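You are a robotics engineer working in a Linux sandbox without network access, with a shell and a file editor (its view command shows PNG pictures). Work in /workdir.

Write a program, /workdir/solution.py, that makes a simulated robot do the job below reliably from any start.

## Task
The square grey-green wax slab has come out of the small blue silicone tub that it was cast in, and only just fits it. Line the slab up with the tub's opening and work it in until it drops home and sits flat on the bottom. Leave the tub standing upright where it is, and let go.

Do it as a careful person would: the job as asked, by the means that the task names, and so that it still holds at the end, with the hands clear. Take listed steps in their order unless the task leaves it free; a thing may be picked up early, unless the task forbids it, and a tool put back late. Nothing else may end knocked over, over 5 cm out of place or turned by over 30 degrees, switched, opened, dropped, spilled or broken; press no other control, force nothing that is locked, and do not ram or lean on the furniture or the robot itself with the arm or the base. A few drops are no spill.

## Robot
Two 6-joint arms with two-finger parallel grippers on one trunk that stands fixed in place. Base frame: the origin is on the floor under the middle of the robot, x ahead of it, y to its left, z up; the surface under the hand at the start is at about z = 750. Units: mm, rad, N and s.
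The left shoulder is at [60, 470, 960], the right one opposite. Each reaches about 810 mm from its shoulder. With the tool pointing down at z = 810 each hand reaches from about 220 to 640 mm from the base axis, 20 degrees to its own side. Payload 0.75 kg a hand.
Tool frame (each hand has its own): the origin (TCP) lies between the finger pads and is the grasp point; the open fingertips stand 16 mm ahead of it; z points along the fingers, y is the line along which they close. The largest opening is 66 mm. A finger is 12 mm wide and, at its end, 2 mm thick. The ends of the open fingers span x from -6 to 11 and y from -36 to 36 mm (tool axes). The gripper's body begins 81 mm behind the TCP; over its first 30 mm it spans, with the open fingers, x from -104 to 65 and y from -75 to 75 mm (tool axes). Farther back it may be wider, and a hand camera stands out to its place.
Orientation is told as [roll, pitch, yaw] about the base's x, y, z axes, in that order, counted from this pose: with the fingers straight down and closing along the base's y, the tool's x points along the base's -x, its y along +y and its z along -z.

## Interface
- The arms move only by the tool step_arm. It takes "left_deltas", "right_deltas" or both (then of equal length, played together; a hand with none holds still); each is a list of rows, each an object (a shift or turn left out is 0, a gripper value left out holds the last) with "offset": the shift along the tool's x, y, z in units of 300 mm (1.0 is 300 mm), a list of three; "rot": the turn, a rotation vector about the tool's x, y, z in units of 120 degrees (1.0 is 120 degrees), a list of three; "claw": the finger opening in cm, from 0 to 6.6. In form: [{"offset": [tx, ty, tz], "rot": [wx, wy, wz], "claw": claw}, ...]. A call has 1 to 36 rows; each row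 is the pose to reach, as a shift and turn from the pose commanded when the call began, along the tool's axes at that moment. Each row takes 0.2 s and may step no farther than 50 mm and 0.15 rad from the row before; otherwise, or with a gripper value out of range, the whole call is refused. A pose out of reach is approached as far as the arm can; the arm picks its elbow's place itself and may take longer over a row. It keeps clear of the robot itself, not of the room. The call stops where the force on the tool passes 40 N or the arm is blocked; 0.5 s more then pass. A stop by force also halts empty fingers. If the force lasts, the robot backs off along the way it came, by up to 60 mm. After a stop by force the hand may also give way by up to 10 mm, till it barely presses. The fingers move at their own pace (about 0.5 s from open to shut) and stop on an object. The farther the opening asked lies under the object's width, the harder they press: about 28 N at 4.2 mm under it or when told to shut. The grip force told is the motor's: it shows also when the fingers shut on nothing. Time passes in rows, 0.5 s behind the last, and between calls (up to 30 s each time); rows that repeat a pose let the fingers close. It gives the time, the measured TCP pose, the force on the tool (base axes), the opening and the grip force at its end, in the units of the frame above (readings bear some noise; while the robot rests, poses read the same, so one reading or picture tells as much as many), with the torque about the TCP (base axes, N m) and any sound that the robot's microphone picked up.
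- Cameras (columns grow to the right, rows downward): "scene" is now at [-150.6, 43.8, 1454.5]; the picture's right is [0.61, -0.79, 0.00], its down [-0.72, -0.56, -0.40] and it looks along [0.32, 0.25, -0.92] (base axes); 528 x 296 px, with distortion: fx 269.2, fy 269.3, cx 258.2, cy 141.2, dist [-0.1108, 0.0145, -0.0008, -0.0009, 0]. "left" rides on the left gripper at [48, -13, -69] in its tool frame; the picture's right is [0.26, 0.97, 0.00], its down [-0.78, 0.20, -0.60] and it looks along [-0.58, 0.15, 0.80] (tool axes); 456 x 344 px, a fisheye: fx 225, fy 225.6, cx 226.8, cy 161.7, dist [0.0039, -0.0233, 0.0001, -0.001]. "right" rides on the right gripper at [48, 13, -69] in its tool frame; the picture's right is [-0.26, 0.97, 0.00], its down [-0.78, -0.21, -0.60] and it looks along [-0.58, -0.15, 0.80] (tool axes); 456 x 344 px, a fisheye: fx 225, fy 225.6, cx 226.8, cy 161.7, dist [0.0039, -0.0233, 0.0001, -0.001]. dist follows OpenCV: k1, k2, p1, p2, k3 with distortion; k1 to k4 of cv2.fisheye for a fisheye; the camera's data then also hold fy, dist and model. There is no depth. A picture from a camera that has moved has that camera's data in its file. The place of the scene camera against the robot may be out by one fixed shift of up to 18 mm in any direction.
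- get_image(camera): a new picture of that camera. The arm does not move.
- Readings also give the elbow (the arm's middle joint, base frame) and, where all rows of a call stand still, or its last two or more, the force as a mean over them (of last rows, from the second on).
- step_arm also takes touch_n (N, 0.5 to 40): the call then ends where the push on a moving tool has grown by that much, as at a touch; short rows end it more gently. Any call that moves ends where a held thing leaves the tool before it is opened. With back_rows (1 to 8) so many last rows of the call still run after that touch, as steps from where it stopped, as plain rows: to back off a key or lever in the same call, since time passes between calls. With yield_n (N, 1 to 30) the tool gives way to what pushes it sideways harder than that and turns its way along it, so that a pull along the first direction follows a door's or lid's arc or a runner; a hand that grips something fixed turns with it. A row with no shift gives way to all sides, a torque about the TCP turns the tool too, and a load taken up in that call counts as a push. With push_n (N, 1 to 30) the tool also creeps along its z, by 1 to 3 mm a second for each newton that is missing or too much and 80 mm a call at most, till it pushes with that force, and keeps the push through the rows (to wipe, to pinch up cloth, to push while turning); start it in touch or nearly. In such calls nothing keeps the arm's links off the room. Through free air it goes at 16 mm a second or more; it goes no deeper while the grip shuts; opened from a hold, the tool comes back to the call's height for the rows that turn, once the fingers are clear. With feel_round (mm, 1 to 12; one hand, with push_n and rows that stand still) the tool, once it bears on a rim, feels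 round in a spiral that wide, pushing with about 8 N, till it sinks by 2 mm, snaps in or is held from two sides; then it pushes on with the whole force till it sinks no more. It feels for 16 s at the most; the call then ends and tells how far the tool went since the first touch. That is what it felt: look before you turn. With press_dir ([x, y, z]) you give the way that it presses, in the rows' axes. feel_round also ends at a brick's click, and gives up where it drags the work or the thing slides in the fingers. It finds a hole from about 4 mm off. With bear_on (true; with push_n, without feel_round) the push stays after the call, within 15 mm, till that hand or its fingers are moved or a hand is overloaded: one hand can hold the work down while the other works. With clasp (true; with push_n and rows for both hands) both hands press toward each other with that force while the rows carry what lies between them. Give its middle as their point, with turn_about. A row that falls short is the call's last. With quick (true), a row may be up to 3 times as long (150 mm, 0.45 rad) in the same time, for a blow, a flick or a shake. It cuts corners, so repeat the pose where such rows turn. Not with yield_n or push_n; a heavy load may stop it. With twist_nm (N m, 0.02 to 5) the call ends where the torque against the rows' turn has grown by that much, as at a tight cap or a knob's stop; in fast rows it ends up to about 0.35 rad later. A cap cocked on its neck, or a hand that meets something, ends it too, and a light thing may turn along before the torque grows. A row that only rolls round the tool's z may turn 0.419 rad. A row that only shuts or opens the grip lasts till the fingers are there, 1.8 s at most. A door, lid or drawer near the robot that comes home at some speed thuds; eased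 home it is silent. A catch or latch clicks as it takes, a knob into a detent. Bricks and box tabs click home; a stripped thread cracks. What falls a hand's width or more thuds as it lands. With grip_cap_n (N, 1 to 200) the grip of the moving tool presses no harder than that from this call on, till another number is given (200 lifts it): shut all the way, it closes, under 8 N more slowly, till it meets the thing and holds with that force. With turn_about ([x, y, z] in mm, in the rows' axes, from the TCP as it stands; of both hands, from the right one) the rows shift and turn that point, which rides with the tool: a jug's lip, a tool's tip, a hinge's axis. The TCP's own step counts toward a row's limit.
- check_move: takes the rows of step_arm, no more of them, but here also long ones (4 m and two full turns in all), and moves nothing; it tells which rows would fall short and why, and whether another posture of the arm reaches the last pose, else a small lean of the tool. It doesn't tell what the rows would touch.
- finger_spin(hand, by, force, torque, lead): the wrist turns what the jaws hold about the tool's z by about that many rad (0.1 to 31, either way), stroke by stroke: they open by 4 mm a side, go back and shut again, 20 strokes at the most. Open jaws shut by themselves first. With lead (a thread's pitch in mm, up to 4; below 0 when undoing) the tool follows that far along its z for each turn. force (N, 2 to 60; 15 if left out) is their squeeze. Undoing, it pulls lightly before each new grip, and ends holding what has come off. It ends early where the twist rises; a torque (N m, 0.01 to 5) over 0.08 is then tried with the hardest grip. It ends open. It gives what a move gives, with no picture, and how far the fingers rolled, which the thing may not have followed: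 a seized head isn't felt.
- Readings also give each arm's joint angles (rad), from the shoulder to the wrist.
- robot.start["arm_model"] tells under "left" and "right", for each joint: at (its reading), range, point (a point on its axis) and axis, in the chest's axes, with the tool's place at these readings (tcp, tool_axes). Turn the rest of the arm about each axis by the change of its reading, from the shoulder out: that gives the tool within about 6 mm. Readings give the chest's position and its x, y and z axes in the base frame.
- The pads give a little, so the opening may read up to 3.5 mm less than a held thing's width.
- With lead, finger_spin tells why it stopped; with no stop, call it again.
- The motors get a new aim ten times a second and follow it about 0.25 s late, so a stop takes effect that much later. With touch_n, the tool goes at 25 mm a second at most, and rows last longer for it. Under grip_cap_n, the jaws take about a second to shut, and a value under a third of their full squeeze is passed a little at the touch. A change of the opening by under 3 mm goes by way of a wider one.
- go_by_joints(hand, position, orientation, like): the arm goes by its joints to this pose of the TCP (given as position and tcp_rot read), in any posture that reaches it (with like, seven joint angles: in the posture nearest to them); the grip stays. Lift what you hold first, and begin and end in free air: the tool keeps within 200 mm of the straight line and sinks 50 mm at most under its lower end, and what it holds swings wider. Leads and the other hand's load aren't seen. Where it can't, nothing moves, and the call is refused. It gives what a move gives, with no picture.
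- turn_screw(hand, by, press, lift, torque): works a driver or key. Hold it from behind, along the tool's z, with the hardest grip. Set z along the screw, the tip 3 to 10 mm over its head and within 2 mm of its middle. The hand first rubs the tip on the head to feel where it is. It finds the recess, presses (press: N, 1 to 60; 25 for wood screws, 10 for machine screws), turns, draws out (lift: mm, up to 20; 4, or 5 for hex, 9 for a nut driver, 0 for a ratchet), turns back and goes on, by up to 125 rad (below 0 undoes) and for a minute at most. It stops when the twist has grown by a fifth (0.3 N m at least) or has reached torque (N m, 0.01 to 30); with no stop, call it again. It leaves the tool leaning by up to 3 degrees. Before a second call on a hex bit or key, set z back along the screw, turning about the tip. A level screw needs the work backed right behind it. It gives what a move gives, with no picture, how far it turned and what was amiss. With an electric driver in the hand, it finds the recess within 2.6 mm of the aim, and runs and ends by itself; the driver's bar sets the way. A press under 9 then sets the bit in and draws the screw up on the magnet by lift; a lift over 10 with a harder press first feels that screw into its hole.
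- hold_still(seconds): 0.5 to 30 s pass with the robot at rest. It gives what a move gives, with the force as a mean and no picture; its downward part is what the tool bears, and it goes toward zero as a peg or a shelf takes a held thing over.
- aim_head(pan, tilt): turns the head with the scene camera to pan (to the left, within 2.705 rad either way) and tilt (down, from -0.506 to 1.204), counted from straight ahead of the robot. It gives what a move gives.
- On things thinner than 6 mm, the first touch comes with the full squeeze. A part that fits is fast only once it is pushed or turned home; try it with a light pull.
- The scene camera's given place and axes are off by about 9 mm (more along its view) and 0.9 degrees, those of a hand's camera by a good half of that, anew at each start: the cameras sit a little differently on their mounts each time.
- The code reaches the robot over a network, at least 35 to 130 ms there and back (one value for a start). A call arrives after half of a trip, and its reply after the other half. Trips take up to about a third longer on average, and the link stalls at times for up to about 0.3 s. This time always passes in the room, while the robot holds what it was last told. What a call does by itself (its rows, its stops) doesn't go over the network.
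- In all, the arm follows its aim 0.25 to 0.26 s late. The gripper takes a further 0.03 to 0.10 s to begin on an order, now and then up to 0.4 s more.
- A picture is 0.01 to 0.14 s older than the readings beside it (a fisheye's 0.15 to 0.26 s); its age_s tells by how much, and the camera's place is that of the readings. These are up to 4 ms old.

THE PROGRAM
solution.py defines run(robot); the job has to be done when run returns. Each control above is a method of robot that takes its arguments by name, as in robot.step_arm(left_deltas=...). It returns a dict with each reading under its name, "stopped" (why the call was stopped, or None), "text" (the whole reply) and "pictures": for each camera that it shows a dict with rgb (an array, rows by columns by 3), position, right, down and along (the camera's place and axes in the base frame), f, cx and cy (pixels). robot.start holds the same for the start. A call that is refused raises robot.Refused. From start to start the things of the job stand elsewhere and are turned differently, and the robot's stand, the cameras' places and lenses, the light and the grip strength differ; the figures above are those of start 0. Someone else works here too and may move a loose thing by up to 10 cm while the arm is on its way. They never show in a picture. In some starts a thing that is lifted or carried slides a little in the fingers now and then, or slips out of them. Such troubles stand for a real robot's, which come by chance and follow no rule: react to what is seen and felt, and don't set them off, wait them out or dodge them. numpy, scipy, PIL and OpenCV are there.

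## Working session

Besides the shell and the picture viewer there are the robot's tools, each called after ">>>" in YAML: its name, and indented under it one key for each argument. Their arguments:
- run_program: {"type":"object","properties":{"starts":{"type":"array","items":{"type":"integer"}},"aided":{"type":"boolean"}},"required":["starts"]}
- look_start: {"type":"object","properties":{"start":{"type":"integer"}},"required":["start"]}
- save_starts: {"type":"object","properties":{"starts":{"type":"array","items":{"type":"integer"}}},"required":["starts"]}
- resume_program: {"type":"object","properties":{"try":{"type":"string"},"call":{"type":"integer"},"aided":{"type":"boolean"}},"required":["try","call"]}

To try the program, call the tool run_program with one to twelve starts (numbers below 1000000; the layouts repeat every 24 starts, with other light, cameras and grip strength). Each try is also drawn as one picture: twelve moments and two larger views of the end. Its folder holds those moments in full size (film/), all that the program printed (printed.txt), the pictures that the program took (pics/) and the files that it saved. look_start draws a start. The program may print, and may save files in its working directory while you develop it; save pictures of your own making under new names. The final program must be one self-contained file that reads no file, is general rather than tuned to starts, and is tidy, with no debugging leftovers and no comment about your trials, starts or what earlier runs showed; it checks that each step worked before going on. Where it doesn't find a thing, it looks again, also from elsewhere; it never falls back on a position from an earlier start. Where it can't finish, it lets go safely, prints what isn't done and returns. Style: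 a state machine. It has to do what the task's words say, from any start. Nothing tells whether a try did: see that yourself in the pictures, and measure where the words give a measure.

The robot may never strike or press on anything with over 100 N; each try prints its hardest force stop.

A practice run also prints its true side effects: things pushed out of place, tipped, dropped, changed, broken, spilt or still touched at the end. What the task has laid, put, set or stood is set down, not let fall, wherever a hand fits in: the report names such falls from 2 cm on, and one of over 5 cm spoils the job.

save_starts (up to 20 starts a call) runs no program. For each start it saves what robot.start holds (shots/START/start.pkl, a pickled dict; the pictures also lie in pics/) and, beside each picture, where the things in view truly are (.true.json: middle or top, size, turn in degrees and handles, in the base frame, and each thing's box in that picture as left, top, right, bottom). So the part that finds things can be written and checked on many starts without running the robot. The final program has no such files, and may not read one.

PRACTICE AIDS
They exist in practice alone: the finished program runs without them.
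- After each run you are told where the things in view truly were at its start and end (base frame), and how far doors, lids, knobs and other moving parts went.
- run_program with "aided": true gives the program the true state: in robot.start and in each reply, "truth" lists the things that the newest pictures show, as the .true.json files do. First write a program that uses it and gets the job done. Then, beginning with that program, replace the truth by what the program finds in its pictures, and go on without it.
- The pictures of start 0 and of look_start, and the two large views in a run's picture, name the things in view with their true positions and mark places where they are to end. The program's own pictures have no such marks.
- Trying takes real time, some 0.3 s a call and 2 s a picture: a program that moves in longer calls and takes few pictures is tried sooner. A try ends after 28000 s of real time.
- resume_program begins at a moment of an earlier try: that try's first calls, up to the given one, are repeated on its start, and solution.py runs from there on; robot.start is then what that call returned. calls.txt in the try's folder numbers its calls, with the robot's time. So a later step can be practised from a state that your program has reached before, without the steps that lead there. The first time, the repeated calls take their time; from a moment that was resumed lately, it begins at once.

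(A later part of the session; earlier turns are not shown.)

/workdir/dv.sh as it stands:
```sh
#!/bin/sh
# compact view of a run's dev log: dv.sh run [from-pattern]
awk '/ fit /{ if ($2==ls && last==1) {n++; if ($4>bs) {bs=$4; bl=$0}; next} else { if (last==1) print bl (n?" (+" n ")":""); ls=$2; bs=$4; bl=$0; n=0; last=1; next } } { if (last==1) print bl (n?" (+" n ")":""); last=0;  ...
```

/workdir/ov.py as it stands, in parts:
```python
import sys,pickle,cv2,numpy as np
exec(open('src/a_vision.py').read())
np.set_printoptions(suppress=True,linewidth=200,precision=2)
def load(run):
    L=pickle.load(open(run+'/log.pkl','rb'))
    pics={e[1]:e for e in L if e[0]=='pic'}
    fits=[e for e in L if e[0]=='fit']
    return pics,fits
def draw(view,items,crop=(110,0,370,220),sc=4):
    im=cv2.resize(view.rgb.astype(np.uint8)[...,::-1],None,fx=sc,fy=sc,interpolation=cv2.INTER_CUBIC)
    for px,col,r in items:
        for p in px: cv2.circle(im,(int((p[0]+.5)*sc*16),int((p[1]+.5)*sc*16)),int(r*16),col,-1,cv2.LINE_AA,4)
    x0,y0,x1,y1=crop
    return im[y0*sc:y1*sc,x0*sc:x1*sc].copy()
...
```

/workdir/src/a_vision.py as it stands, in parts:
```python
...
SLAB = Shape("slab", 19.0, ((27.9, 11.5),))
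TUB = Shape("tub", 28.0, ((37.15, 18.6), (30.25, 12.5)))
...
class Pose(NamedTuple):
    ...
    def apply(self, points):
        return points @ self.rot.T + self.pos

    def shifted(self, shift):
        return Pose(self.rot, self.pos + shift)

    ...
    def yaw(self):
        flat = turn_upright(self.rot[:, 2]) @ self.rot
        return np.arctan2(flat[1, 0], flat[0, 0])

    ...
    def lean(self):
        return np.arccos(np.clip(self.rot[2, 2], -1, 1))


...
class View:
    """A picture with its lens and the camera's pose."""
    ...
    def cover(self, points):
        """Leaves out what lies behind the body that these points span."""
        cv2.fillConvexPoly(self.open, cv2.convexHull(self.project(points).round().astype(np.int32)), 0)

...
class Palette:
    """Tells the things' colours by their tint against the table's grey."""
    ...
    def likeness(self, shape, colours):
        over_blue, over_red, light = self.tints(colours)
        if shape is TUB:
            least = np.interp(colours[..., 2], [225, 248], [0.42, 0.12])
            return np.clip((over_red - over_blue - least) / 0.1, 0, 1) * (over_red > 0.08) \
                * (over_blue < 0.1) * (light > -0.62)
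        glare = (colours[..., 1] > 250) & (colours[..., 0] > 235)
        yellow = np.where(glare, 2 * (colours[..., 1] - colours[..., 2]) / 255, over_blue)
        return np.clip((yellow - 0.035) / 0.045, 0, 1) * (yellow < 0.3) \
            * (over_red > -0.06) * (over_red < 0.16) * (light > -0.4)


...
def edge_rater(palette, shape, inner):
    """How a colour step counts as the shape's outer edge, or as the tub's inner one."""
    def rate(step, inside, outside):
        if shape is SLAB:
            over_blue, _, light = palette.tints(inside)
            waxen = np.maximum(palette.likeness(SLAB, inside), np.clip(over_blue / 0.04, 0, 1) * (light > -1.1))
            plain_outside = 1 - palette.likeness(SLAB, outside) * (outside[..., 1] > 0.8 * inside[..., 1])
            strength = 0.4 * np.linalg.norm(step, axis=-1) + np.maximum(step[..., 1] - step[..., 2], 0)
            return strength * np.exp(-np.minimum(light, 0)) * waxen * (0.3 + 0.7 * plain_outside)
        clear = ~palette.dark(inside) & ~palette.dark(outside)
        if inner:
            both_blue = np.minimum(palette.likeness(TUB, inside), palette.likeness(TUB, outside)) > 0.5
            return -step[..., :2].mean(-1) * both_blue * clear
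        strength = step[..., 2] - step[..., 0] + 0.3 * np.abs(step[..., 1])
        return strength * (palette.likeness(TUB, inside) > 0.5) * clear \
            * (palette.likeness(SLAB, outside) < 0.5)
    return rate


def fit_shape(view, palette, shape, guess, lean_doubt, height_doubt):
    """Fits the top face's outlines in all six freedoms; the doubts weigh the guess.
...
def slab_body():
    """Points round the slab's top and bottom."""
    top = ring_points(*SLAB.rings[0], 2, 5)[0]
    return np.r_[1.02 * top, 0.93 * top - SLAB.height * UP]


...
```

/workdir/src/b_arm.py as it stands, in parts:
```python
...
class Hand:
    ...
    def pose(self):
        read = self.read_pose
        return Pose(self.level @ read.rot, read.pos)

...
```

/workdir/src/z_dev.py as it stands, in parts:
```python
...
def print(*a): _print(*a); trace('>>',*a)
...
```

```bash
cd /workdir && cat > sm.py <<'EOF'
import sys,re,pickle,numpy as np
np.set_printoptions(suppress=True,linewidth=220,precision=1)
for run in sys.argv[1:]:
    t=open(run+'/dev.txt').read(); L=pickle.load(open(run+'/log.pkl','rb'))
    best={}
    for e in L:
        if e[0]=='fit': k=(e[1],e[2]); best[k]=max(best.get(k,0),e[8])
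    lo=lambda n:min([v for k,v in best.items() if k[1]==n] or [9])
    states=re.findall(r'== (\w+)',t); legs=sorted(set(re.findall(r'== (?:take|insert) (\w)\w+ pitch(\S+) relay=(\w)',t)))
    held=np.array([[float(v) for v in m] for m in re.findall(r'held \[ *(\S+) +(\S+) +(\S+?) *\] yaw(\S+) lean(\S+)',t)] or [[0]*5])
    F=max([np.linalg.norm(eval(f)) for f in re.findall(r' F(\[.*?\])',t)] or [0])
    tips=re.findall(r'insert: (\S+) mm over the rim, (\S+) mm off, tips (\S+),',t)
    print(run[5:],' '.join(''.join(l) for l in legs),f"minshare s{lo('slab'):.2f} t{lo('tub'):.2f} F{F:.0f} stops{t.count('STOP')} snd{t.count('SOUND')} takes{t.count('take: ')} ins{len(tips)} last{tips[-1][1:] if tips else ''} heldrange{np.ptp(held[1:] if len(held)>1 else held,axis=0)}",
      ' '.join(s for s in states if s not in 'survey plan size_up_tub find_slab take lift find_tub insert release inspect finish'.split()))
EOF
python3 sm.py runs/010_*; python3 kf.py runs/010_* | sed -n '7,10p'; ./dv.sh runs/010_start17 | sed -n '/== set_down/,/== size/p'
```

```text
010_start10 r0F minshare s0.93 t0.89 F32 stops0 snd0 takes3 ins3 last('0.8', '3.0') heldrange[0.2 0.1 0.  0.3 0.3] 
010_start11 r16F minshare s0.85 t0.55 F25 stops0 snd0 takes3 ins4 last('1.6', '2.3') heldrange[0.1 0.2 0.5 0.1 1.4] 
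010_start12 r-8F minshare s0.94 t0.90 F22 stops0 snd0 takes3 ins2 last('1.1', '1.7') heldrange[0.1 0.2 0.3 0.3 1. ] 
010_start13 r8F minshare s0.94 t0.89 F30 stops0 snd0 takes3 ins2 last('0.5', '3.7') heldrange[0.1 0.  0.3 0.5 0.3] 
010_start14 r8F minshare s0.94 t0.89 F21 stops0 snd0 takes3 ins2 last('0.3', '2.9') heldrange[0.  0.  0.1 0.2 0.2] 
010_start16 l8F minshare s0.92 t0.86 F23 stops0 snd0 takes3 ins4 last('1.6', '3.6') heldrange[0.3 0.2 1.  0.2 2.1] 
010_start17 l24T r24F minshare s0.83 t0.68 F26 stops1 snd0 takes6 ins2 last('0.6', '3.5') heldrange[3.2 0.8 0.6 2.2 1.8] set_down
010_start9 l16F minshare s0.87 t0.80 F30 stops0 snd0 takes3 ins3 last('0.9', '3.1') heldrange[0.3 0.2 1.8 0.2 1.1] 
10 0.3 0.5 [0.89 0.95 2.35] [2.07 2.87 8.65] old [0.92 1.03 2.56] [2.28 2.9  8.4 ] [ 2.5  18.97  7.    2.5   4.5   2.99]
10 0.3 2 [0.93 0.94 2.29] [2.42 2.98 9.02] old [0.92 1.03 2.56] [2.28 2.9  8.4 ] [ 2.46 18.53  6.92  2.5   4.49  2.82]
10 1 0.5 [0.89 0.95 2.37] [2.19 2.9  8.6 ] old [0.92 1.03 2.56] [2.28 2.9  8.4 ] [ 2.5  18.97  7.    2.5   4.5   2.99]
10 1 2 [0.93 0.95 2.3 ] [2.38 2.99 8.98] old [0.92 1.03 2.56] [2.28 2.9  8.4 ] [ 2.46 18.53  6.92  2.5   4.49  2.82]
== set_down left pitch24 relay=True held [-1.8  0.2 -8.6] yaw0.2 lean24.3
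#15 t29.0 move left [496.  -6. 822.] err [-1.3 -0.  -0.8] [ 0.4  0.2 -0.1] F[-16.2, 17.5, 2.1] gap53.6
#16 pic left slab [495.0, -1.0, 799.0] y-137.0 t0  tub [487.0, -166.0, 764.0] y79.0 t0
fit slab share 0.87 [496.   -7.3 812.2] yaw-44.9 lean0.9 (+21)
#17 t33.0 move left [496.  -6. 791.] err [0.3 0.4 0.8] [-0.1  0.2 -0.2] F[0.8, -2.8, 4.8] gap53.6
#18 STOP stopped in row 8 (left hand): the force on the tool changed by as much as was asked; the commanded pose now lies on the row's line, as far along as the tool got
#18 t35.2 move left [496.  -6. 769.] err [ 1.3 -0.5 12.8] [-0.5 -0.6 -0.2] F[-8.3, 7.2, 0.7] gap53.6
#20 t39.4 move left [476.  15. 845.] err [ 2.1 -1.6  1.9] [-1.2 -1.1 -0. ] F[15.5, -17.4, -5.1] gap65.7
#21 pic left slab [498.0, -2.0, 759.0] y-138.0 t0  tub [487.0, -166.0, 764.0] y79.0 t0
fit slab share 0.94 [499.6  -6.7 772. ] yaw-45.4 lean0.3
== plan
#22 t41.8 move left [466.  27. 881.] err [ 1.7 -1.9  2.7] [-1.2 -1.2 -0.1] F[14.8, -15.7, -5.0] gap65.7
#23 t46.6 move left [300. 338. 950.] err [ 1.5 -1.   0. ] [-1.9 -1.7  0.3] F[10.7, -7.5, -1.1] gap65.7
#24 t50.0 move right [ 396. -160.  885.] err [-0.9  0.9 -6.8] [-0.2  0.8 -0.2] F[-8.4, -11.8, 1.2] gap66.2
#25 pic right slab [498.0, -2.0, 759.0] y-138.0 t0  tub [487.0, -166.0, 764.0] y79.0 t0
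fit tub share 0.79 [ 489.7 -172.4  778.6] yaw76.5 lean0.6 (+21)
#26 t55.8 move right [ 466. -168.  832.] err [-2.2  0.2 -3.4] [-0.1  0.3 -0. ] F[-11.1, -9.9, 4.5] gap66.2
#27 pic right slab [498.0, -2.0, 759.0] y-138.0 t0  tub [487.0, -166.0, 764.0] y79.0 t0
fit tub share 0.85 [ 491.3 -170.2  778.8] yaw76.5 lean0.4 (+21)
== find_slab right pitch24 relay=False
#28 t59.7 move right [ 442. -162.  880.] err [-1.1 -0.6 -3. ] [-0.5  0.3 -0.2] F[12.2, 11.8, -6.2] gap66.2
#29 t63.1 move right [438. -68. 879.] err [-0.9 -0.5 -0.6] [-0.1  0.2 -0.1] F[-12.4, -11.7, -0.2] gap66.2
#30 pic right slab [498.0, -2.0, 759.0] y-138.0 t0  tub [487.0, -166.0, 764.0] y79.0 t0
fit slab share 0.93 [501.9  -5.  765.6] yaw-50.5 lean0.8
== take right pitch24 relay=False
#31 t66.6 move right [480. -24. 833.] err [ 0.3 -0.6 -1.6] [-0.4  0.2  0.2] F[-15.0, -16.8, 1.5] gap66.2
#32 pic right slab [498.0, -2.0, 759.0] y-138.0 t0  tub [487.0, -166.0, 764.0] y79.0 t0
fit slab share 0.98 [502.1  -3.1 767.6] yaw-50.4 lean0.2
take: 65 mm short, [-0.6 -3.  -2.8] off, turned 0.1
#33 t68.9 move right [491. -12. 797.] err [ 0.8  1.  -0.1] [ 0.3 -0.3 -0. ] F[-15.0, -18.1, 4.6] gap66.2
#34 pic right slab [498.0, -2.0, 759.0] y-138.0 t0  tub [487.0, -166.0, 764.0] y79.0 t0
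fit slab share 0.89 [501.6  -2.1 768.1] yaw-50.4 lean0.6
take: 24 mm short, [ 1.3 -0.6 -0.4] off, turned -0.0
#35 t70.9 move right [498.  -5. 775.] err [-0.4 -0.4  0. ] [-0.4  0.1 -0.1] F[-17.6, -18.8, 4.3] gap66.2
#36 pic right slab [498.0, -2.0, 759.0] y-138.0 t0  tub [487.0, -166.0, 764.0] y79.0 t0
fit slab share 0.88 [501.2  -1.8 768.3] yaw-50.2 lean0.7
take: 0 mm short, [-0.5 -0.6 -0.2] off, turned -0.3
== lift right pitch24 relay=False held [ 1.4  0.6 -8.2] yaw0.2 lean23.7
#38 t75.0 move right [499.  -5. 818.] err [-1.9 -1.5 -7.3] [-0.5  0.6 -0. ] F[0.0, 1.3, -9.7] gap53.6
#39 pic right slab [497.0, -4.0, 795.0] y-138.0 t1  tub [487.0, -166.0, 764.0] y79.0 t0
fit slab share 0.88 [500.1  -4.  804.1] yaw39.2 lean1.3
== find_tub right pitch24 relay=False held [ 1.  -0.1 -8. ] yaw-0.4 lean24.2
#40 t80.0 move right [ 490. -170.  820.] err [0.8 0.3 1. ] [ 0.3 -0.  -0.1] F[13.5, 12.9, -8.1] gap53.5
#41 pic right slab [491.0, -167.0, 803.0] y169.0 t6  tub [487.0, -166.0, 764.0] y79.0 t0
fit slab share 0.90 [ 494.8 -170.8  813.4] yaw-13.6 lean6.3
fit tub share 0.68 [ 491.1 -168.9  778.5] yaw76.5 lean0.1 (+21)
== insert right pitch24 relay=False held [ 0.8 -0.1 -8.3] yaw-1.7 lean25.4
#42 t83.6 move right [ 487. -167.  809.] err [0.3 1.8 3.3] [ 0.3 -0.4  0.1] F[-11.8, -12.6, 2.5] gap53.5
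#43 pic right slab [487.0, -164.0, 794.0] y169.0 t0  tub [487.0, -166.0, 764.0] y79.0 t0
fit slab share 0.87 [ 491.3 -167.1  804.8] yaw-13.6 lean0.6 (+21)
fit tub share 0.79 [ 491.1 -169.1  778.5] yaw77.0 lean0.1 (+21)
insert: 4 mm over the rim, 2.0 mm off, tips 13.0, turned 0.5, leaning 0.6
#44 t87.4 move right [ 487. -167.  802.] err [0.7 0.1 0.5] [ 0.4 -0.1  0.1] F[-1.8, -1.9, 4.3] gap53.5
#45 pic right slab [488.0, -166.0, 785.0] y170.0 t0  tub [487.0, -166.0, 764.0] y79.0 t0
fit slab share 0.83 [ 491.8 -168.9  795. ] yaw-13.0 lean0.5 (+21)
fit tub share 0.69 [ 491.3 -169.3  778. ] yaw76.7 lean0.1 (+21)
insert: -3 mm over the rim, 0.6 mm off, tips 3.5, turned 0.2, leaning 0.5
== release right pitch24 relay=False held [ 0.7 -0.2 -8.1] yaw-2.0 lean25.5
#47 t93.6 move right [ 488. -168.  826.] err [-1.  -0.6 -1.9] [-0.3  0.5  0.2] F[1.1, -0.3, -7.9] gap59.7
== inspect right pitch24 relay=False
#49 t96.8 move right [ 467. -164.  831.] err [0.6 0.5 0.2] [ 0.1  0.  -0. ] F[13.8, 13.2, -6.2] gap66.1
#50 pic right slab [487.0, -167.0, 763.0] y170.0 t0  tub [487.0, -166.0, 764.0] y79.0 t0
fit tub share 0.86 [ 490.9 -170.2  778.2] yaw76.5 lean0.2 (+21)
fit slab share 0.98 [ 491.5 -170.7  773.3] yaw77.0 lean0.4
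>> inspect [-0.4 -0.6 -5. ] 0.4 [0.7 0.5]
== finish right pitch24 relay=False
#51 t100.2 move right [ 447. -158.  880.] err [ 0.2 -0.3  1. ] [ 0.  -0.4 -0.2] F[10.4, 10.9, -5.7] gap66.1
#52 t104.0 move right [ 300. -338.  950.] err [-0.5 -0.8  1.8] [ 0.5 -0.7  0.2] F[12.3, 8.6, -0.5] gap66.1
>> Done: the slab sits flat on the bottom of the tub.
```

```bash
cd /workdir && sed -i 's/crop=(110,0,370,220)/crop=(100,0,360,220)/' ov.py && python3 fails.py 0.82 runs/010_start{11,17,9} runs/008_start{1,8} runs/009_start4
```

```text
runs/010_start11 21 tub 0.69 [165.   159.72 160.39] [[100.71  92.83  78.86]]
runs/010_start11 23 tub 0.72 [180.2  173.64 174.29] [[123.23 115.23  98.29]]
runs/010_start17 25 tub 0.79 [142.71 158.84 178.37] [[ 63.63 170.9  247.09]]
runs/010_start17 41 tub 0.68 [129.   143.04 160.61] [[48.11 70.45 83.72]]
runs/010_start9 23 tub 0.8 [137.4  138.66 148.9 ] [[99.26 97.26 88.39]]
runs/008_start1 5 tub 0.75 [197.76 194.25 192.43] [[171.65 250.42 254.93]]
runs/008_start1 16 slab 0.52 [156.27 152.59 149.59] [[102.5   95.66  79.81]]
runs/008_start8 45 slab 0.74 [206.19 202.14 205.59] [[161.07 156.44 135.05]]
runs/008_start8 47 slab 0.76 [190.37 184.29 190.03] [[112.7  102.19  89.7 ]]
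runs/009_start4 57 tub 0.79 [187.95 189.79 202.34] [[165.69 170.81 161.69]]
```

View /workdir/m.png

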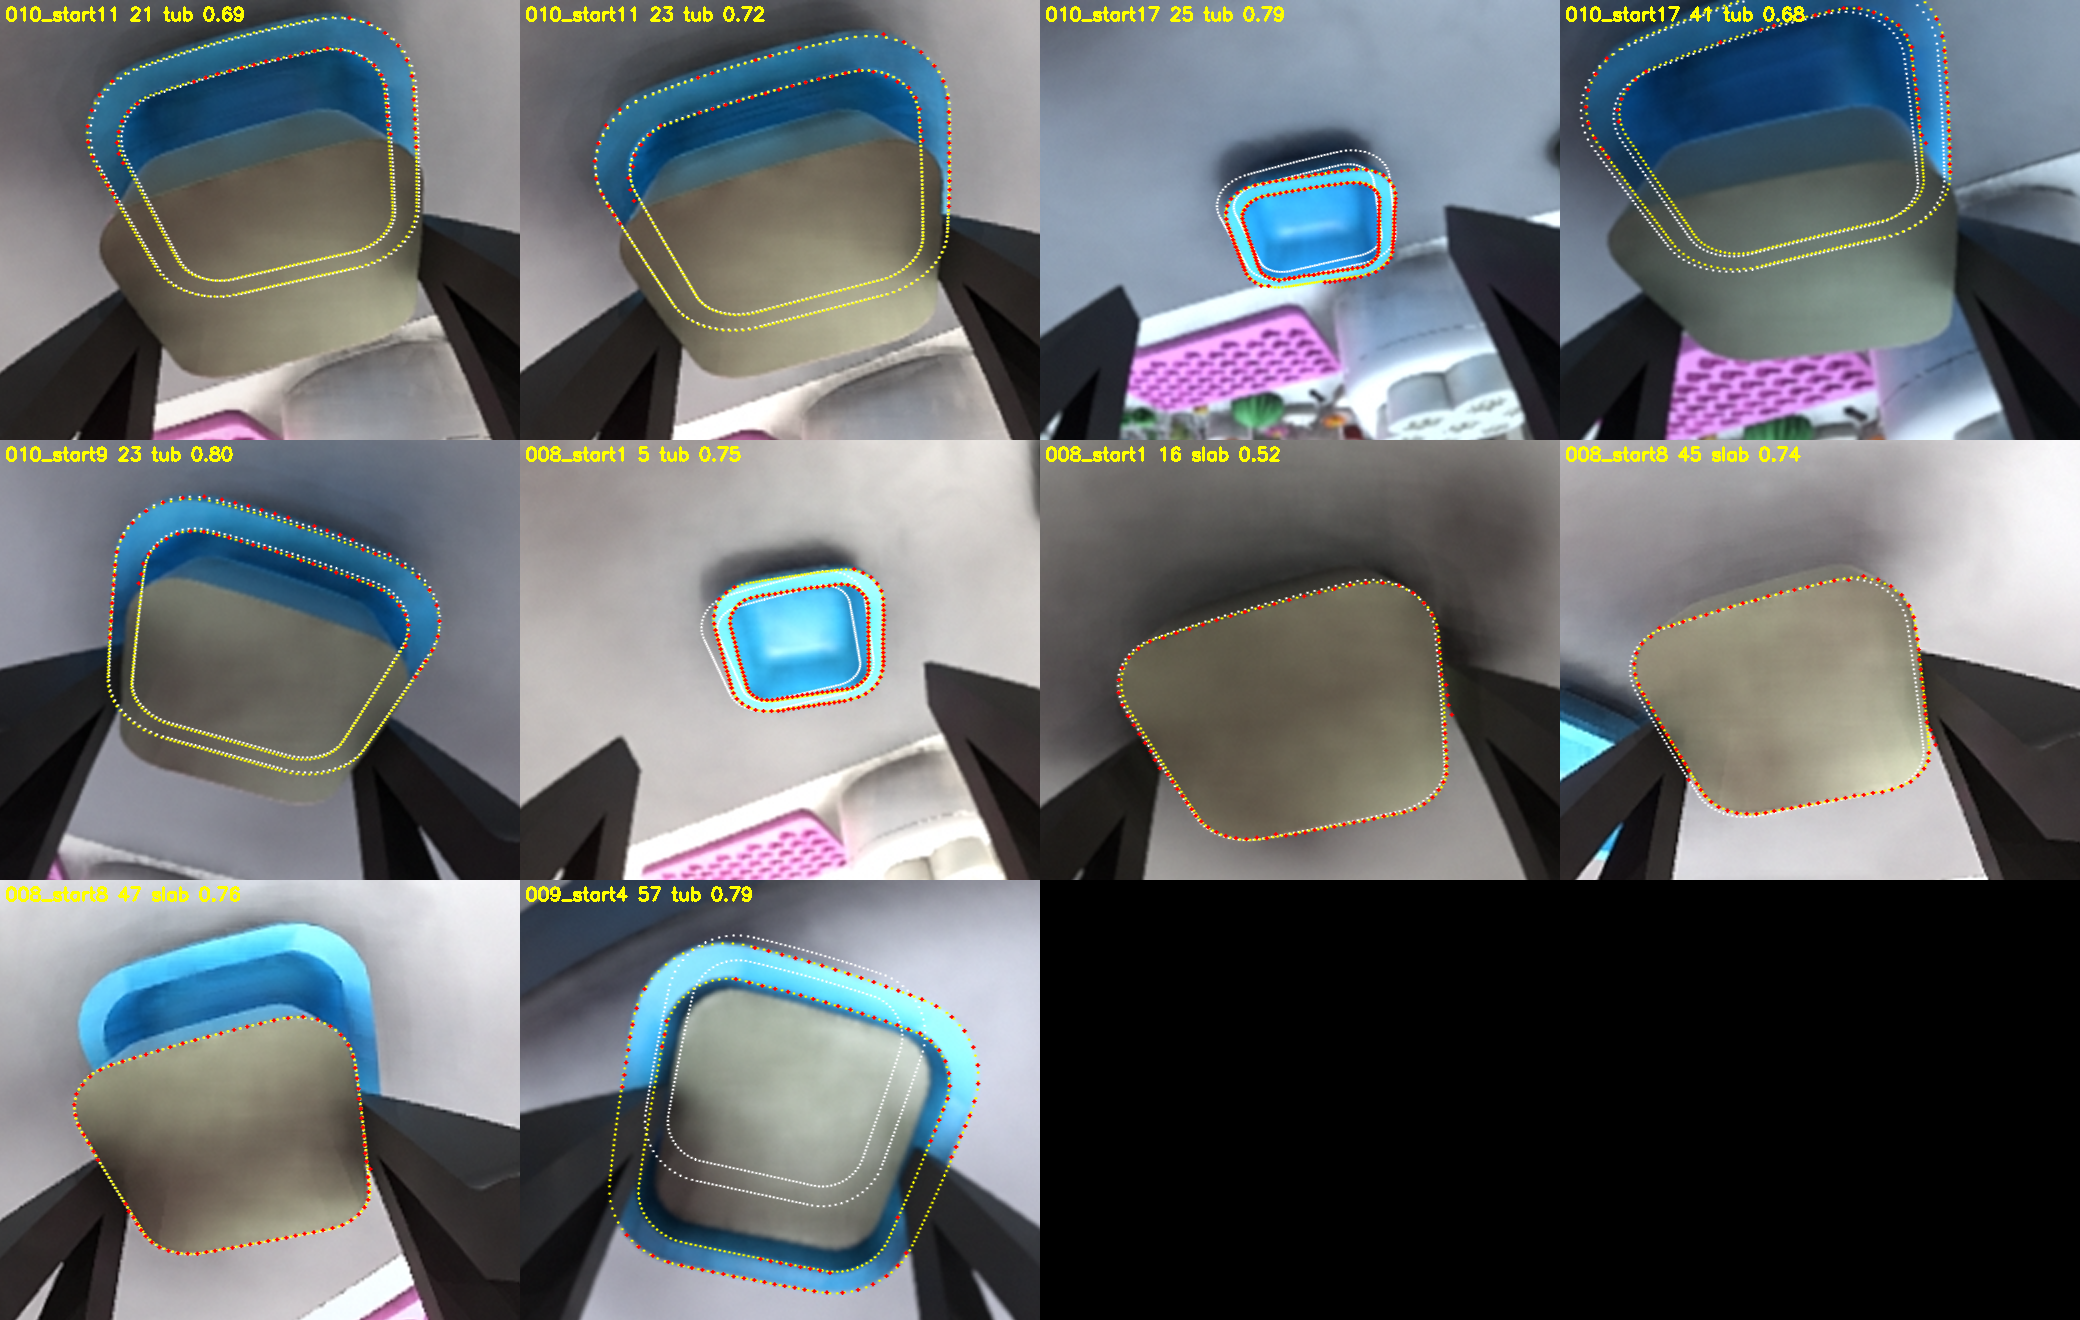

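```bash
cd /workdir && cat > t_tub.py <<'EOF'
from ov import *
from multiprocessing import Pool
def one(run):
    pics,fits=load(run); out=[]
    for n in sorted({f[1] for f in fits if f[2]=='tub'}):
        fs=[f for f in fits if f[1]==n and f[2]=='tub']; b=max(fs,key=lambda f:f[8])
        view=View(pics[n][3],Pose(*b[3])); pal=Palette(np.zeros((1,3))); pal.grey=b[9]
        sl=[f for f in fits if f[1]==n and f[2]=='slab' and f[6]==3]
        if sl: view.cover(Pose(*max(sl,key=lambda f:f[8])[7]).apply(slab_body()))
        r=fit_shape(view,pal,TUB,Pose(*b[4]),b[5],b[6])
        w=[fit_shape(view,pal,TUB,r.pose.shifted(d),b[5],b[6]) for d in ([6,0,0],[-7,0,0],[0,8,0],[7,-7,0])]
        bad=max([x.share for x in w if np.linalg.norm(x.pose.pos-r.pose.pos)>1.5] or [0])
        out.append((run,n,bool(sl),b[8],r.share,np.linalg.norm(r.pose.pos-b[7][1]),bad))
    return out
if __name__=='__main__':
    with Pool(2) as p: R=sum(p.map(one,sys.argv[1:]),[])
    for held in (True,False):
        A=np.array([r[3:] for r in R if r[2]==held]); print('held',held,len(A),'old',np.percentile(A[:,0],[0,10,50]),'new',np.percentile(A[:,1],[0,10,50]),'moved',np.percentile(A[:,2],[50,90,100]),'wrong',np.percentile(A[:,3],[50,90,100]))
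    for r in sorted(R,key=lambda r:r[4])[:5]: print(r[0],r[1],np.array(r[3:]))
EOF
python3 - <<'EOF'
p='src/a_vision.py'; s=open(p).read()
a=s.index("        clear = ~palette"); b=s.index("    return rate")
s=s[:a]+'''        blue_inside, blue_outside = (palette.likeness(TUB, side) > 0.5 for side in (inside, outside))
        if inner:
            return -step[..., :2].mean(-1) * blue_inside * blue_outside
        strength = step[..., 2] - step[..., 0] + 0.3 * np.abs(step[..., 1])
        return strength * blue_inside * (palette.likeness(SLAB, outside) < 0.5)
'''+s[b:]
s=s.replace("(over_blue < 0.1) * (light > -0.62)","(over_blue < 0.1) * (light > -0.85)")
open(p,'w').write(s)
EOF
python3 t_tub.py runs/010_* runs/008_start{1,5,8}; python3 t_vis.py | awk '{for(i=1;i<=NF;i++) if($i=="tub") printf "%s/", $(i+1); } {n=0; for(i=1;i<=NF;i++) if($i=="2nd" && ++n==2) printf "%s ", $(i+1)}'
```

```text
held True 41 old [0.55 0.69 0.95] new [0.6  0.75 0.96] moved [0.   0.09 0.46] wrong [0.44 0.58 0.7 ]
held False 33 old [0.75 0.8  0.9 ] new [0.79 0.85 0.96] moved [0.   0.02 0.14] wrong [0.   0.61 0.73]
runs/010_start11 25 [0.62 0.6  0.46 0.44]
runs/010_start11 27 [0.66 0.68 0.04 0.49]
runs/010_start11 23 [0.72 0.71 0.03 0.5 ]
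runs/008_start1 40 [0.74 0.73 0.04 0.64]
runs/010_start11 21 [0.69 0.75 0.09 0.28]
0.85/0.34 0.79/0.34 0.86/0.34 0.88/0.34 0.77/0.34 0.84/0.34 0.88/0.34 0.89/0.34 0.86/0.34 0.84/0.34 0.82/0.35 0.79/0.34 0.84/0.34 0.87/0.34 0.86/0.34 0.82/0.34 0.90/0.34 0.82/0.33 0.82/0.34 0.86/0.34 0.86/0.34 0.89/0.34 0.85/0.34 0.85/0.34 
```

```bash
cd /workdir; ls; cat build.sh; wc -l src/*; cat src/a_vision.py
```

```text
an.py
an2.py
build.sh
col.py
dv.sh
fails.py
fing.py
geo.py
geo2.py
geo3.py
jl.py
kf.py
kin.py
lib0.py
lib1.py
m.png
m_r.png
m_scene0.png
m_scene1.png
mont.py
ov.py
pics
plot.py
runs
shots
sm.py
solution.py
src
start0
t_above.py
t_plan.py
t_slab.py
t_tub.py
t_vis.py
tab.py
vis0.py
z.png
z.py
cd /workdir; cat src/a_vision.py src/b_arm.py src/c_plan.py src/d_job.py > solution.py; for f in "$@"; do cat src/$f.py >> solution.py; done; python3 -c "import solution"
  355 src/a_vision.py
  172 src/b_arm.py
   95 src/c_plan.py
  346 src/d_job.py
   50 src/z_dev.py
 1018 total
"""Puts the square wax slab back into its silicone tub.

The scene camera only says roughly where the things are. Everything fine is
measured by the working hand's own camera against its own fingertips, because
the arm's readings are off by millimetres and degrees. Units: mm and rad.
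"""
from typing import NamedTuple

import cv2
import numpy as np
from scipy.ndimage import gaussian_filter1d, map_coordinates
from scipy.optimize import least_squares
from scipy.spatial.transform import Rotation

TABLE_Z = 750.0
UP = np.array([0.0, 0.0, 1.0])
QUARTER = np.pi / 2
FULL_GAP = 66.0
TIP_AHEAD = 16.0


class Shape(NamedTuple):
    """A thing's top face: rounded squares (half width, corner radius), outermost first."""
    name: str
    height: float
    rings: tuple


SLAB = Shape("slab", 19.0, ((27.9, 11.5),))
TUB = Shape("tub", 28.0, ((37.15, 18.6), (30.25, 12.5)))
TUB_FLOOR = 4.0


# ---------------------------------------------------------------- geometry

def turn(vector):
    return Rotation.from_rotvec(vector).as_matrix()


def turn_vector(matrix):
    return Rotation.from_matrix(matrix).as_rotvec()


def turn_upright(normal):
    """The least turn that makes this normal vertical."""
    axis = np.cross(normal, UP)
    sine = np.linalg.norm(axis)
    return turn(axis / max(sine, 1e-12) * np.arctan2(sine, normal[2]))


def wrap_quarter(angle):
    return (angle + QUARTER / 2) % QUARTER - QUARTER / 2


class Pose(NamedTuple):
    rot: np.ndarray
    pos: np.ndarray

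    @staticmethod
    def level(pos, yaw=0.0):
        return Pose(turn(yaw * UP), np.array(pos, float))

    def __matmul__(self, other):
        return Pose(self.rot @ other.rot, self.pos + self.rot @ other.pos)

    def inverse(self):
        return Pose(self.rot.T, -self.rot.T @ self.pos)

    def apply(self, points):
        return points @ self.rot.T + self.pos

    def shifted(self, shift):
        return Pose(self.rot, self.pos + shift)

    def raised(self, height):
        return self.shifted(height * UP)

    @property
    def yaw(self):
        flat = turn_upright(self.rot[:, 2]) @ self.rot
        return np.arctan2(flat[1, 0], flat[0, 0])

    @property
    def lean(self):
        return np.arccos(np.clip(self.rot[2, 2], -1, 1))


def flat_distance(a, b):
    return np.linalg.norm(a.pos[:2] - b.pos[:2])


def ring_distance(xy, half, radius):
    """Signed distance of points from a rounded square."""
    q = np.abs(xy) - (half - radius)
    return np.linalg.norm(np.maximum(q, 0), axis=-1) + np.minimum(q.max(-1), 0) - radius


def ring_points(half, radius, per_side=14, per_corner=7):
    """Points along a rounded square, with their outward normals."""
    along = ((np.arange(per_side) + 0.5) / per_side * 2 - 1) * (half - radius)
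    arc = (np.arange(per_corner) + 0.5) / per_corner * QUARTER
    normals = np.r_[np.tile([1.0, 0, 0], (per_side, 1)), np.c_[np.cos(arc), np.sin(arc), 0 * arc]]
    centres = np.c_[np.full(len(normals), half - radius),
                    np.r_[along, np.full(per_corner, half - radius)], np.zeros(len(normals))]
    quarters = [turn(k * QUARTER * UP).T for k in range(4)]
    return (np.concatenate([(centres + radius * normals) @ q for q in quarters]),
            np.concatenate([normals @ q for q in quarters]))


# ---------------------------------------------------------------- pictures

class View:
    """A picture with its lens and the camera's pose."""
    STEP = 0.25
    FISHEYE_RADIUS = 238

    def __init__(self, picture, pose=None):
        self.rgb = picture["rgb"].astype(np.float32)
        self.focal = np.array([picture["f"], picture.get("fy", picture["f"])])
        self.centre = np.array([picture["cx"], picture["cy"]])
        self.dist = np.array(picture.get("dist", np.zeros(5)), float)
        self.fisheye = picture.get("model") == "fisheye"
        axes = np.c_[picture["right"], picture["down"], picture["along"]]
        self.pose = pose or Pose(turn(turn_vector(axes)), np.array(picture["position"], float))
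        self.open = np.zeros(self.rgb.shape[:2], np.uint8)
        self.open[3:-3, 3:-3] = 1
        if self.fisheye:
            self.open &= cv2.circle(0 * self.open, self.centre.astype(int), self.FISHEYE_RADIUS, 1, -1)

    def project(self, points):
        local = (points - self.pose.pos) @ self.pose.rot
        radius = np.hypot(local[..., 0], local[..., 1]) + 1e-9
        angle = np.minimum(np.arctan2(radius, local[..., 2]), 1.3 if self.fisheye else 1.0)
        if self.fisheye:
            bent = angle * np.polyval(np.r_[self.dist[::-1], 1], angle ** 2)
        else:
            bent = np.tan(angle) * np.polyval([*self.dist[[4, 1, 0]], 1], np.tan(angle) ** 2)
        return local[..., :2] * (bent / radius)[..., None] * self.focal + self.centre

    def rays(self, pixels):
        """Sight lines through pixels of a fisheye picture."""
        flat = ((pixels - self.centre) / self.focal).reshape(-1, 1, 2)
        flat = cv2.fisheye.undistortPoints(flat, np.eye(3), self.dist).reshape(-1, 2)
        return np.c_[flat, np.ones(len(flat))] @ self.pose.rot.T

    def cover(self, points):
        """Leaves out what lies behind the body that these points span."""
        cv2.fillConvexPoly(self.open, cv2.convexHull(self.project(points).round().astype(np.int32)), 0)

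    def shows(self, pixels):
        return map_coordinates(self.open, [pixels[..., 1], pixels[..., 0]], order=0) > 0

    def colours(self, pixels):
        where = [pixels[..., 1], pixels[..., 0]]
        return np.stack([map_coordinates(self.rgb[..., c], where, order=1, mode="nearest")
                         for c in range(3)], -1)

    def edges(self, points, tangents, outward, reach, rate):
        """Searches across a model outline for the best-rated colour step.

        rate(step, inside, outside) rates each place. Gives the pixels found,
        the outline's normals in the picture, and which finds count.
        """
        pixels = self.project(points)
        along = self.project(points + 0.2 * tangents) - pixels
        along /= np.linalg.norm(along, axis=1, keepdims=True) + 1e-12
        across = along[:, ::-1] * [1, -1]
        across *= np.sign(((self.project(points + outward) - pixels) * across).sum(1))[:, None]
        margin = int(3 / self.STEP)
        offsets = np.arange(-reach - 3, reach + 3.01, self.STEP)
        line = pixels[:, None] + offsets[:, None] * across[:, None]
        profile = np.mean([self.colours(line + k * along[:, None]) for k in (-1, 0, 1)], 0)
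        step = -gaussian_filter1d(profile, 3, axis=1, order=1)[:, margin:-margin] / self.STEP
        rating = rate(step, profile[:, :-2 * margin], profile[:, 2 * margin:])
        rows = np.arange(len(points))
        best = rating.argmax(1)
        middle = np.clip(best, 1, rating.shape[1] - 2)
        before, peak, after = (rating[rows, middle + k] for k in (-1, 0, 1))
        fine = np.clip(0.5 * (before - after) / (before - 2 * peak + after - 1e-9), -1, 1)
        found = pixels + (offsets[margin + middle] + fine * self.STEP)[:, None] * across
        good = (best == middle) & (peak > 2) & (np.minimum(before, after) > 0) & self.shows(found)
        return found, across, good


class Palette:
    """Tells the things' colours by their tint against the table's grey."""

    def __init__(self, colours):
        top, low = colours.max(-1), colours.min(-1)
        plain = colours[(low > 0.72 * top) & (low > 95) & (top < 250)]
        self.grey = np.median(plain, 0) if len(plain) > 50 else np.full(3, 170.0)

    def tints(self, colours):
        """Green over blue, green over red, and brightness, all as logarithms."""
        log = np.log((colours + 1) / (self.grey + 1))
        return log[..., 1] - log[..., 2], log[..., 1] - log[..., 0], log.max(-1)

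    def dark(self, colours):
        return self.tints(colours)[2] < -0.8

    def likeness(self, shape, colours):
        over_blue, over_red, light = self.tints(colours)
        if shape is TUB:
            least = np.interp(colours[..., 2], [225, 248], [0.42, 0.12])
            return np.clip((over_red - over_blue - least) / 0.1, 0, 1) * (over_red > 0.08) \
                * (over_blue < 0.1) * (light > -0.85)
        glare = (colours[..., 1] > 250) & (colours[..., 0] > 235)
        yellow = np.where(glare, 2 * (colours[..., 1] - colours[..., 2]) / 255, over_blue)
        return np.clip((yellow - 0.035) / 0.045, 0, 1) * (yellow < 0.3) \
            * (over_red > -0.06) * (over_red < 0.16) * (light > -0.4)


class Map:
    """A picture redrawn from above, on a level plane."""
    CELL = 2.0

    def __init__(self, view, middle, reach):
        steps = np.arange(-reach, reach + 1, self.CELL)
        x, y = np.meshgrid(steps, steps, indexing="ij")
        self.points = np.stack([x, y, 0 * x], -1) + middle
        pixels = view.project(self.points)
        self.colours = view.colours(pixels)
        self.shown = view.shows(pixels)
        self.palette = Palette(self.colours[self.shown])

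    def match(self, shape, hidden=None):
        """The best place for the shape's outline, and how well it matches (up to 1)."""
        known = self.shown & ~self.palette.dark(self.colours)
        if hidden is not None:
            known &= self.palette.likeness(hidden, self.colours) < 0.5
        votes = ((2 * self.palette.likeness(shape, self.colours) - 1) * known).astype(np.float32)
        half, radius = shape.rings[0]
        steps = self.CELL * np.arange(-32, 33)
        cells = np.stack(np.meshgrid(steps, steps, indexing="ij"), -1)
        best = (-1.0, None, 1.0)
        for scale in (0.86, 0.93, 1.0, 1.08, 1.16):
            for yaw in np.arange(0, QUARTER, QUARTER / 12):
                gap = ring_distance(cells @ turn(yaw * UP)[:2, :2] / scale, half, radius)
                inside, around = (gap < 0) & (gap > -14), (gap > 0) & (gap < 8)
                pattern = (inside / inside.sum() - around / around.sum()).astype(np.float32) / 2
                score = cv2.filter2D(votes, -1, pattern, borderType=cv2.BORDER_CONSTANT)
                cell = np.unravel_index(score.argmax(), score.shape)
                if score[cell] > best[0]:
                    best = (float(score[cell]), Pose.level(self.points[cell], yaw), scale)
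        return best


class Fit(NamedTuple):
    pose: Pose
    share: float


def edge_rater(palette, shape, inner):
    """How a colour step counts as the shape's outer edge, or as the tub's inner one."""
    def rate(step, inside, outside):
        if shape is SLAB:
            over_blue, _, light = palette.tints(inside)
            waxen = np.maximum(palette.likeness(SLAB, inside), np.clip(over_blue / 0.04, 0, 1) * (light > -1.1))
            plain_outside = 1 - palette.likeness(SLAB, outside) * (outside[..., 1] > 0.8 * inside[..., 1])
            strength = 0.4 * np.linalg.norm(step, axis=-1) + np.maximum(step[..., 1] - step[..., 2], 0)
            return strength * np.exp(-np.minimum(light, 0)) * waxen * (0.3 + 0.7 * plain_outside)
        blue_inside, blue_outside = (palette.likeness(TUB, side) > 0.5 for side in (inside, outside))
        if inner:
            return -step[..., :2].mean(-1) * blue_inside * blue_outside
        strength = step[..., 2] - step[..., 0] + 0.3 * np.abs(step[..., 1])
        return strength * blue_inside * (palette.likeness(SLAB, outside) < 0.5)
    return rate


def fit_shape(view, palette, shape, guess, lean_doubt, height_doubt):
    """Fits the top face's outlines in all six freedoms; the doubts weigh the guess.

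    The share tells how much of the outline that is in sight has been matched.
    """
    def moved(x):
        return Pose(guess.rot @ turn(x[:3]), guess.pos + guess.rot @ x[3:])

    def misfit(x, sights):
        eye = moved(x).inverse()
        origin = eye.apply(view.pose.pos)
        gaps = []
        for ring, rays in sights:
            rays = rays @ eye.rot.T
            gaps.append(ring_distance(origin[:2] - rays[:, :2] * origin[2] / rays[:, 2:], *ring))
        return np.concatenate(gaps)

    def cost(x, sights, tolerance):
        gaps = misfit(x, sights)
        robust = np.sign(gaps) * tolerance * np.sqrt(np.log1p((gaps / tolerance) ** 2))
        return np.r_[robust / 0.45, x / [lean_doubt, lean_doubt, 0.3, 10, 10, height_doubt]]

    x = np.zeros(6)
    for reach, tolerance in ((8, 1.5), (5, 0.8), (3, 0.4), (2, 0.3)):
        pose, sights, in_sight = moved(x), [], []
        for inner, ring in enumerate(shape.rings):
            points, normals = ring_points(*ring)
            found, _, good = view.edges(pose.apply(points), np.cross(UP, normals) @ pose.rot.T,
                                        0.2 * normals @ pose.rot.T, reach, edge_rater(palette, shape, inner))
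            within = view.project(pose.apply(points - normals))
            in_sight.extend(good | view.shows(within) & ~palette.dark(view.colours(within)))
            if good.any():
                sights.append((ring, view.rays(found[good])))
        if not sights:
            return Fit(guess, 0.0)
        x = least_squares(cost, x, args=(sights, tolerance), x_scale=[0.02] * 3 + [1] * 3).x
    matched = (np.abs(misfit(x, sights)) < 0.45).sum()
    return Fit(moved(x), matched / max(sum(in_sight), 0.28 * len(in_sight)))


def slab_body():
    """Points round the slab's top and bottom."""
    top = ring_points(*SLAB.rings[0], 2, 5)[0]
    return np.r_[1.02 * top, 0.93 * top - SLAB.height * UP]


def finger_outline():
    """Points, tangents and outward directions along the open fingers' ends, in the tool frame."""
    inner = FULL_GAP / 2
    lines = (([4.9, inner, TIP_AHEAD], [-1, 0, 0], [0, -0.7, 0.7], np.linspace(2.5, 7.3, 6)),
             ([-4.9, inner, TIP_AHEAD], [-0.347, 0.094, -1], [-0.7, -0.7, 0], np.linspace(3, 25, 10)),
             ([4.9, inner + 1.9, TIP_AHEAD], [0.204, 0.419, -1], [0.7, 0.7, 0], np.linspace(2, 18, 10)))
    rows = np.array([[np.add(start, np.multiply(t, way)), way, out]
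                     for start, way, out, steps in lines for t in steps])
    rows = np.concatenate([rows, rows * [1, -1, 1]])
    return rows[:, 0], rows[:, 1], rows[:, 2]


def find_mount(picture, stated):
    """The camera's true pose in the tool frame, from the open fingers; None if they aren't clear."""
    points, tangents, outward = finger_outline()
    view = View(picture, stated)
    light = cv2.GaussianBlur(np.log(np.clip(view.rgb.max(-1), 50, 140)), (0, 0), 1.5)
    steps = np.arange(-22, 23, 2.0)
    shifts = np.stack(np.meshgrid(steps, steps, steps), -1).reshape(-1, 1, 3)

    def brightness(side):
        pixels = view.project(points + 1.5 * side * outward - shifts)
        return map_coordinates(light, [pixels[..., 1], pixels[..., 0]], order=0, mode="nearest")

    x = np.r_[shifts[(brightness(1) - brightness(-1)).sum(1).argmax(), 0], np.zeros(3)]

    def mounted(x):
        return Pose(turn(x[3:]) @ stated.rot, stated.pos + x[:3])

    def misfit(x, found, across, good):
        view.pose = mounted(x)
        return np.r_[((view.project(points) - found) * across).sum(1)[good], x[3:] * 60]

    for reach in (7, 4, 2):
        view.pose = mounted(x)
        edges = view.edges(points, tangents, 0.2 * outward, reach,
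                           lambda step, inside, outside: -step.mean(-1) - 3)
        result = least_squares(misfit, x, args=edges, loss="cauchy", f_scale=reach / 5)
        x = result.x
    return mounted(x) if (np.abs(result.fun[:-3]) < 0.8).sum() > 0.7 * len(points) else None
```

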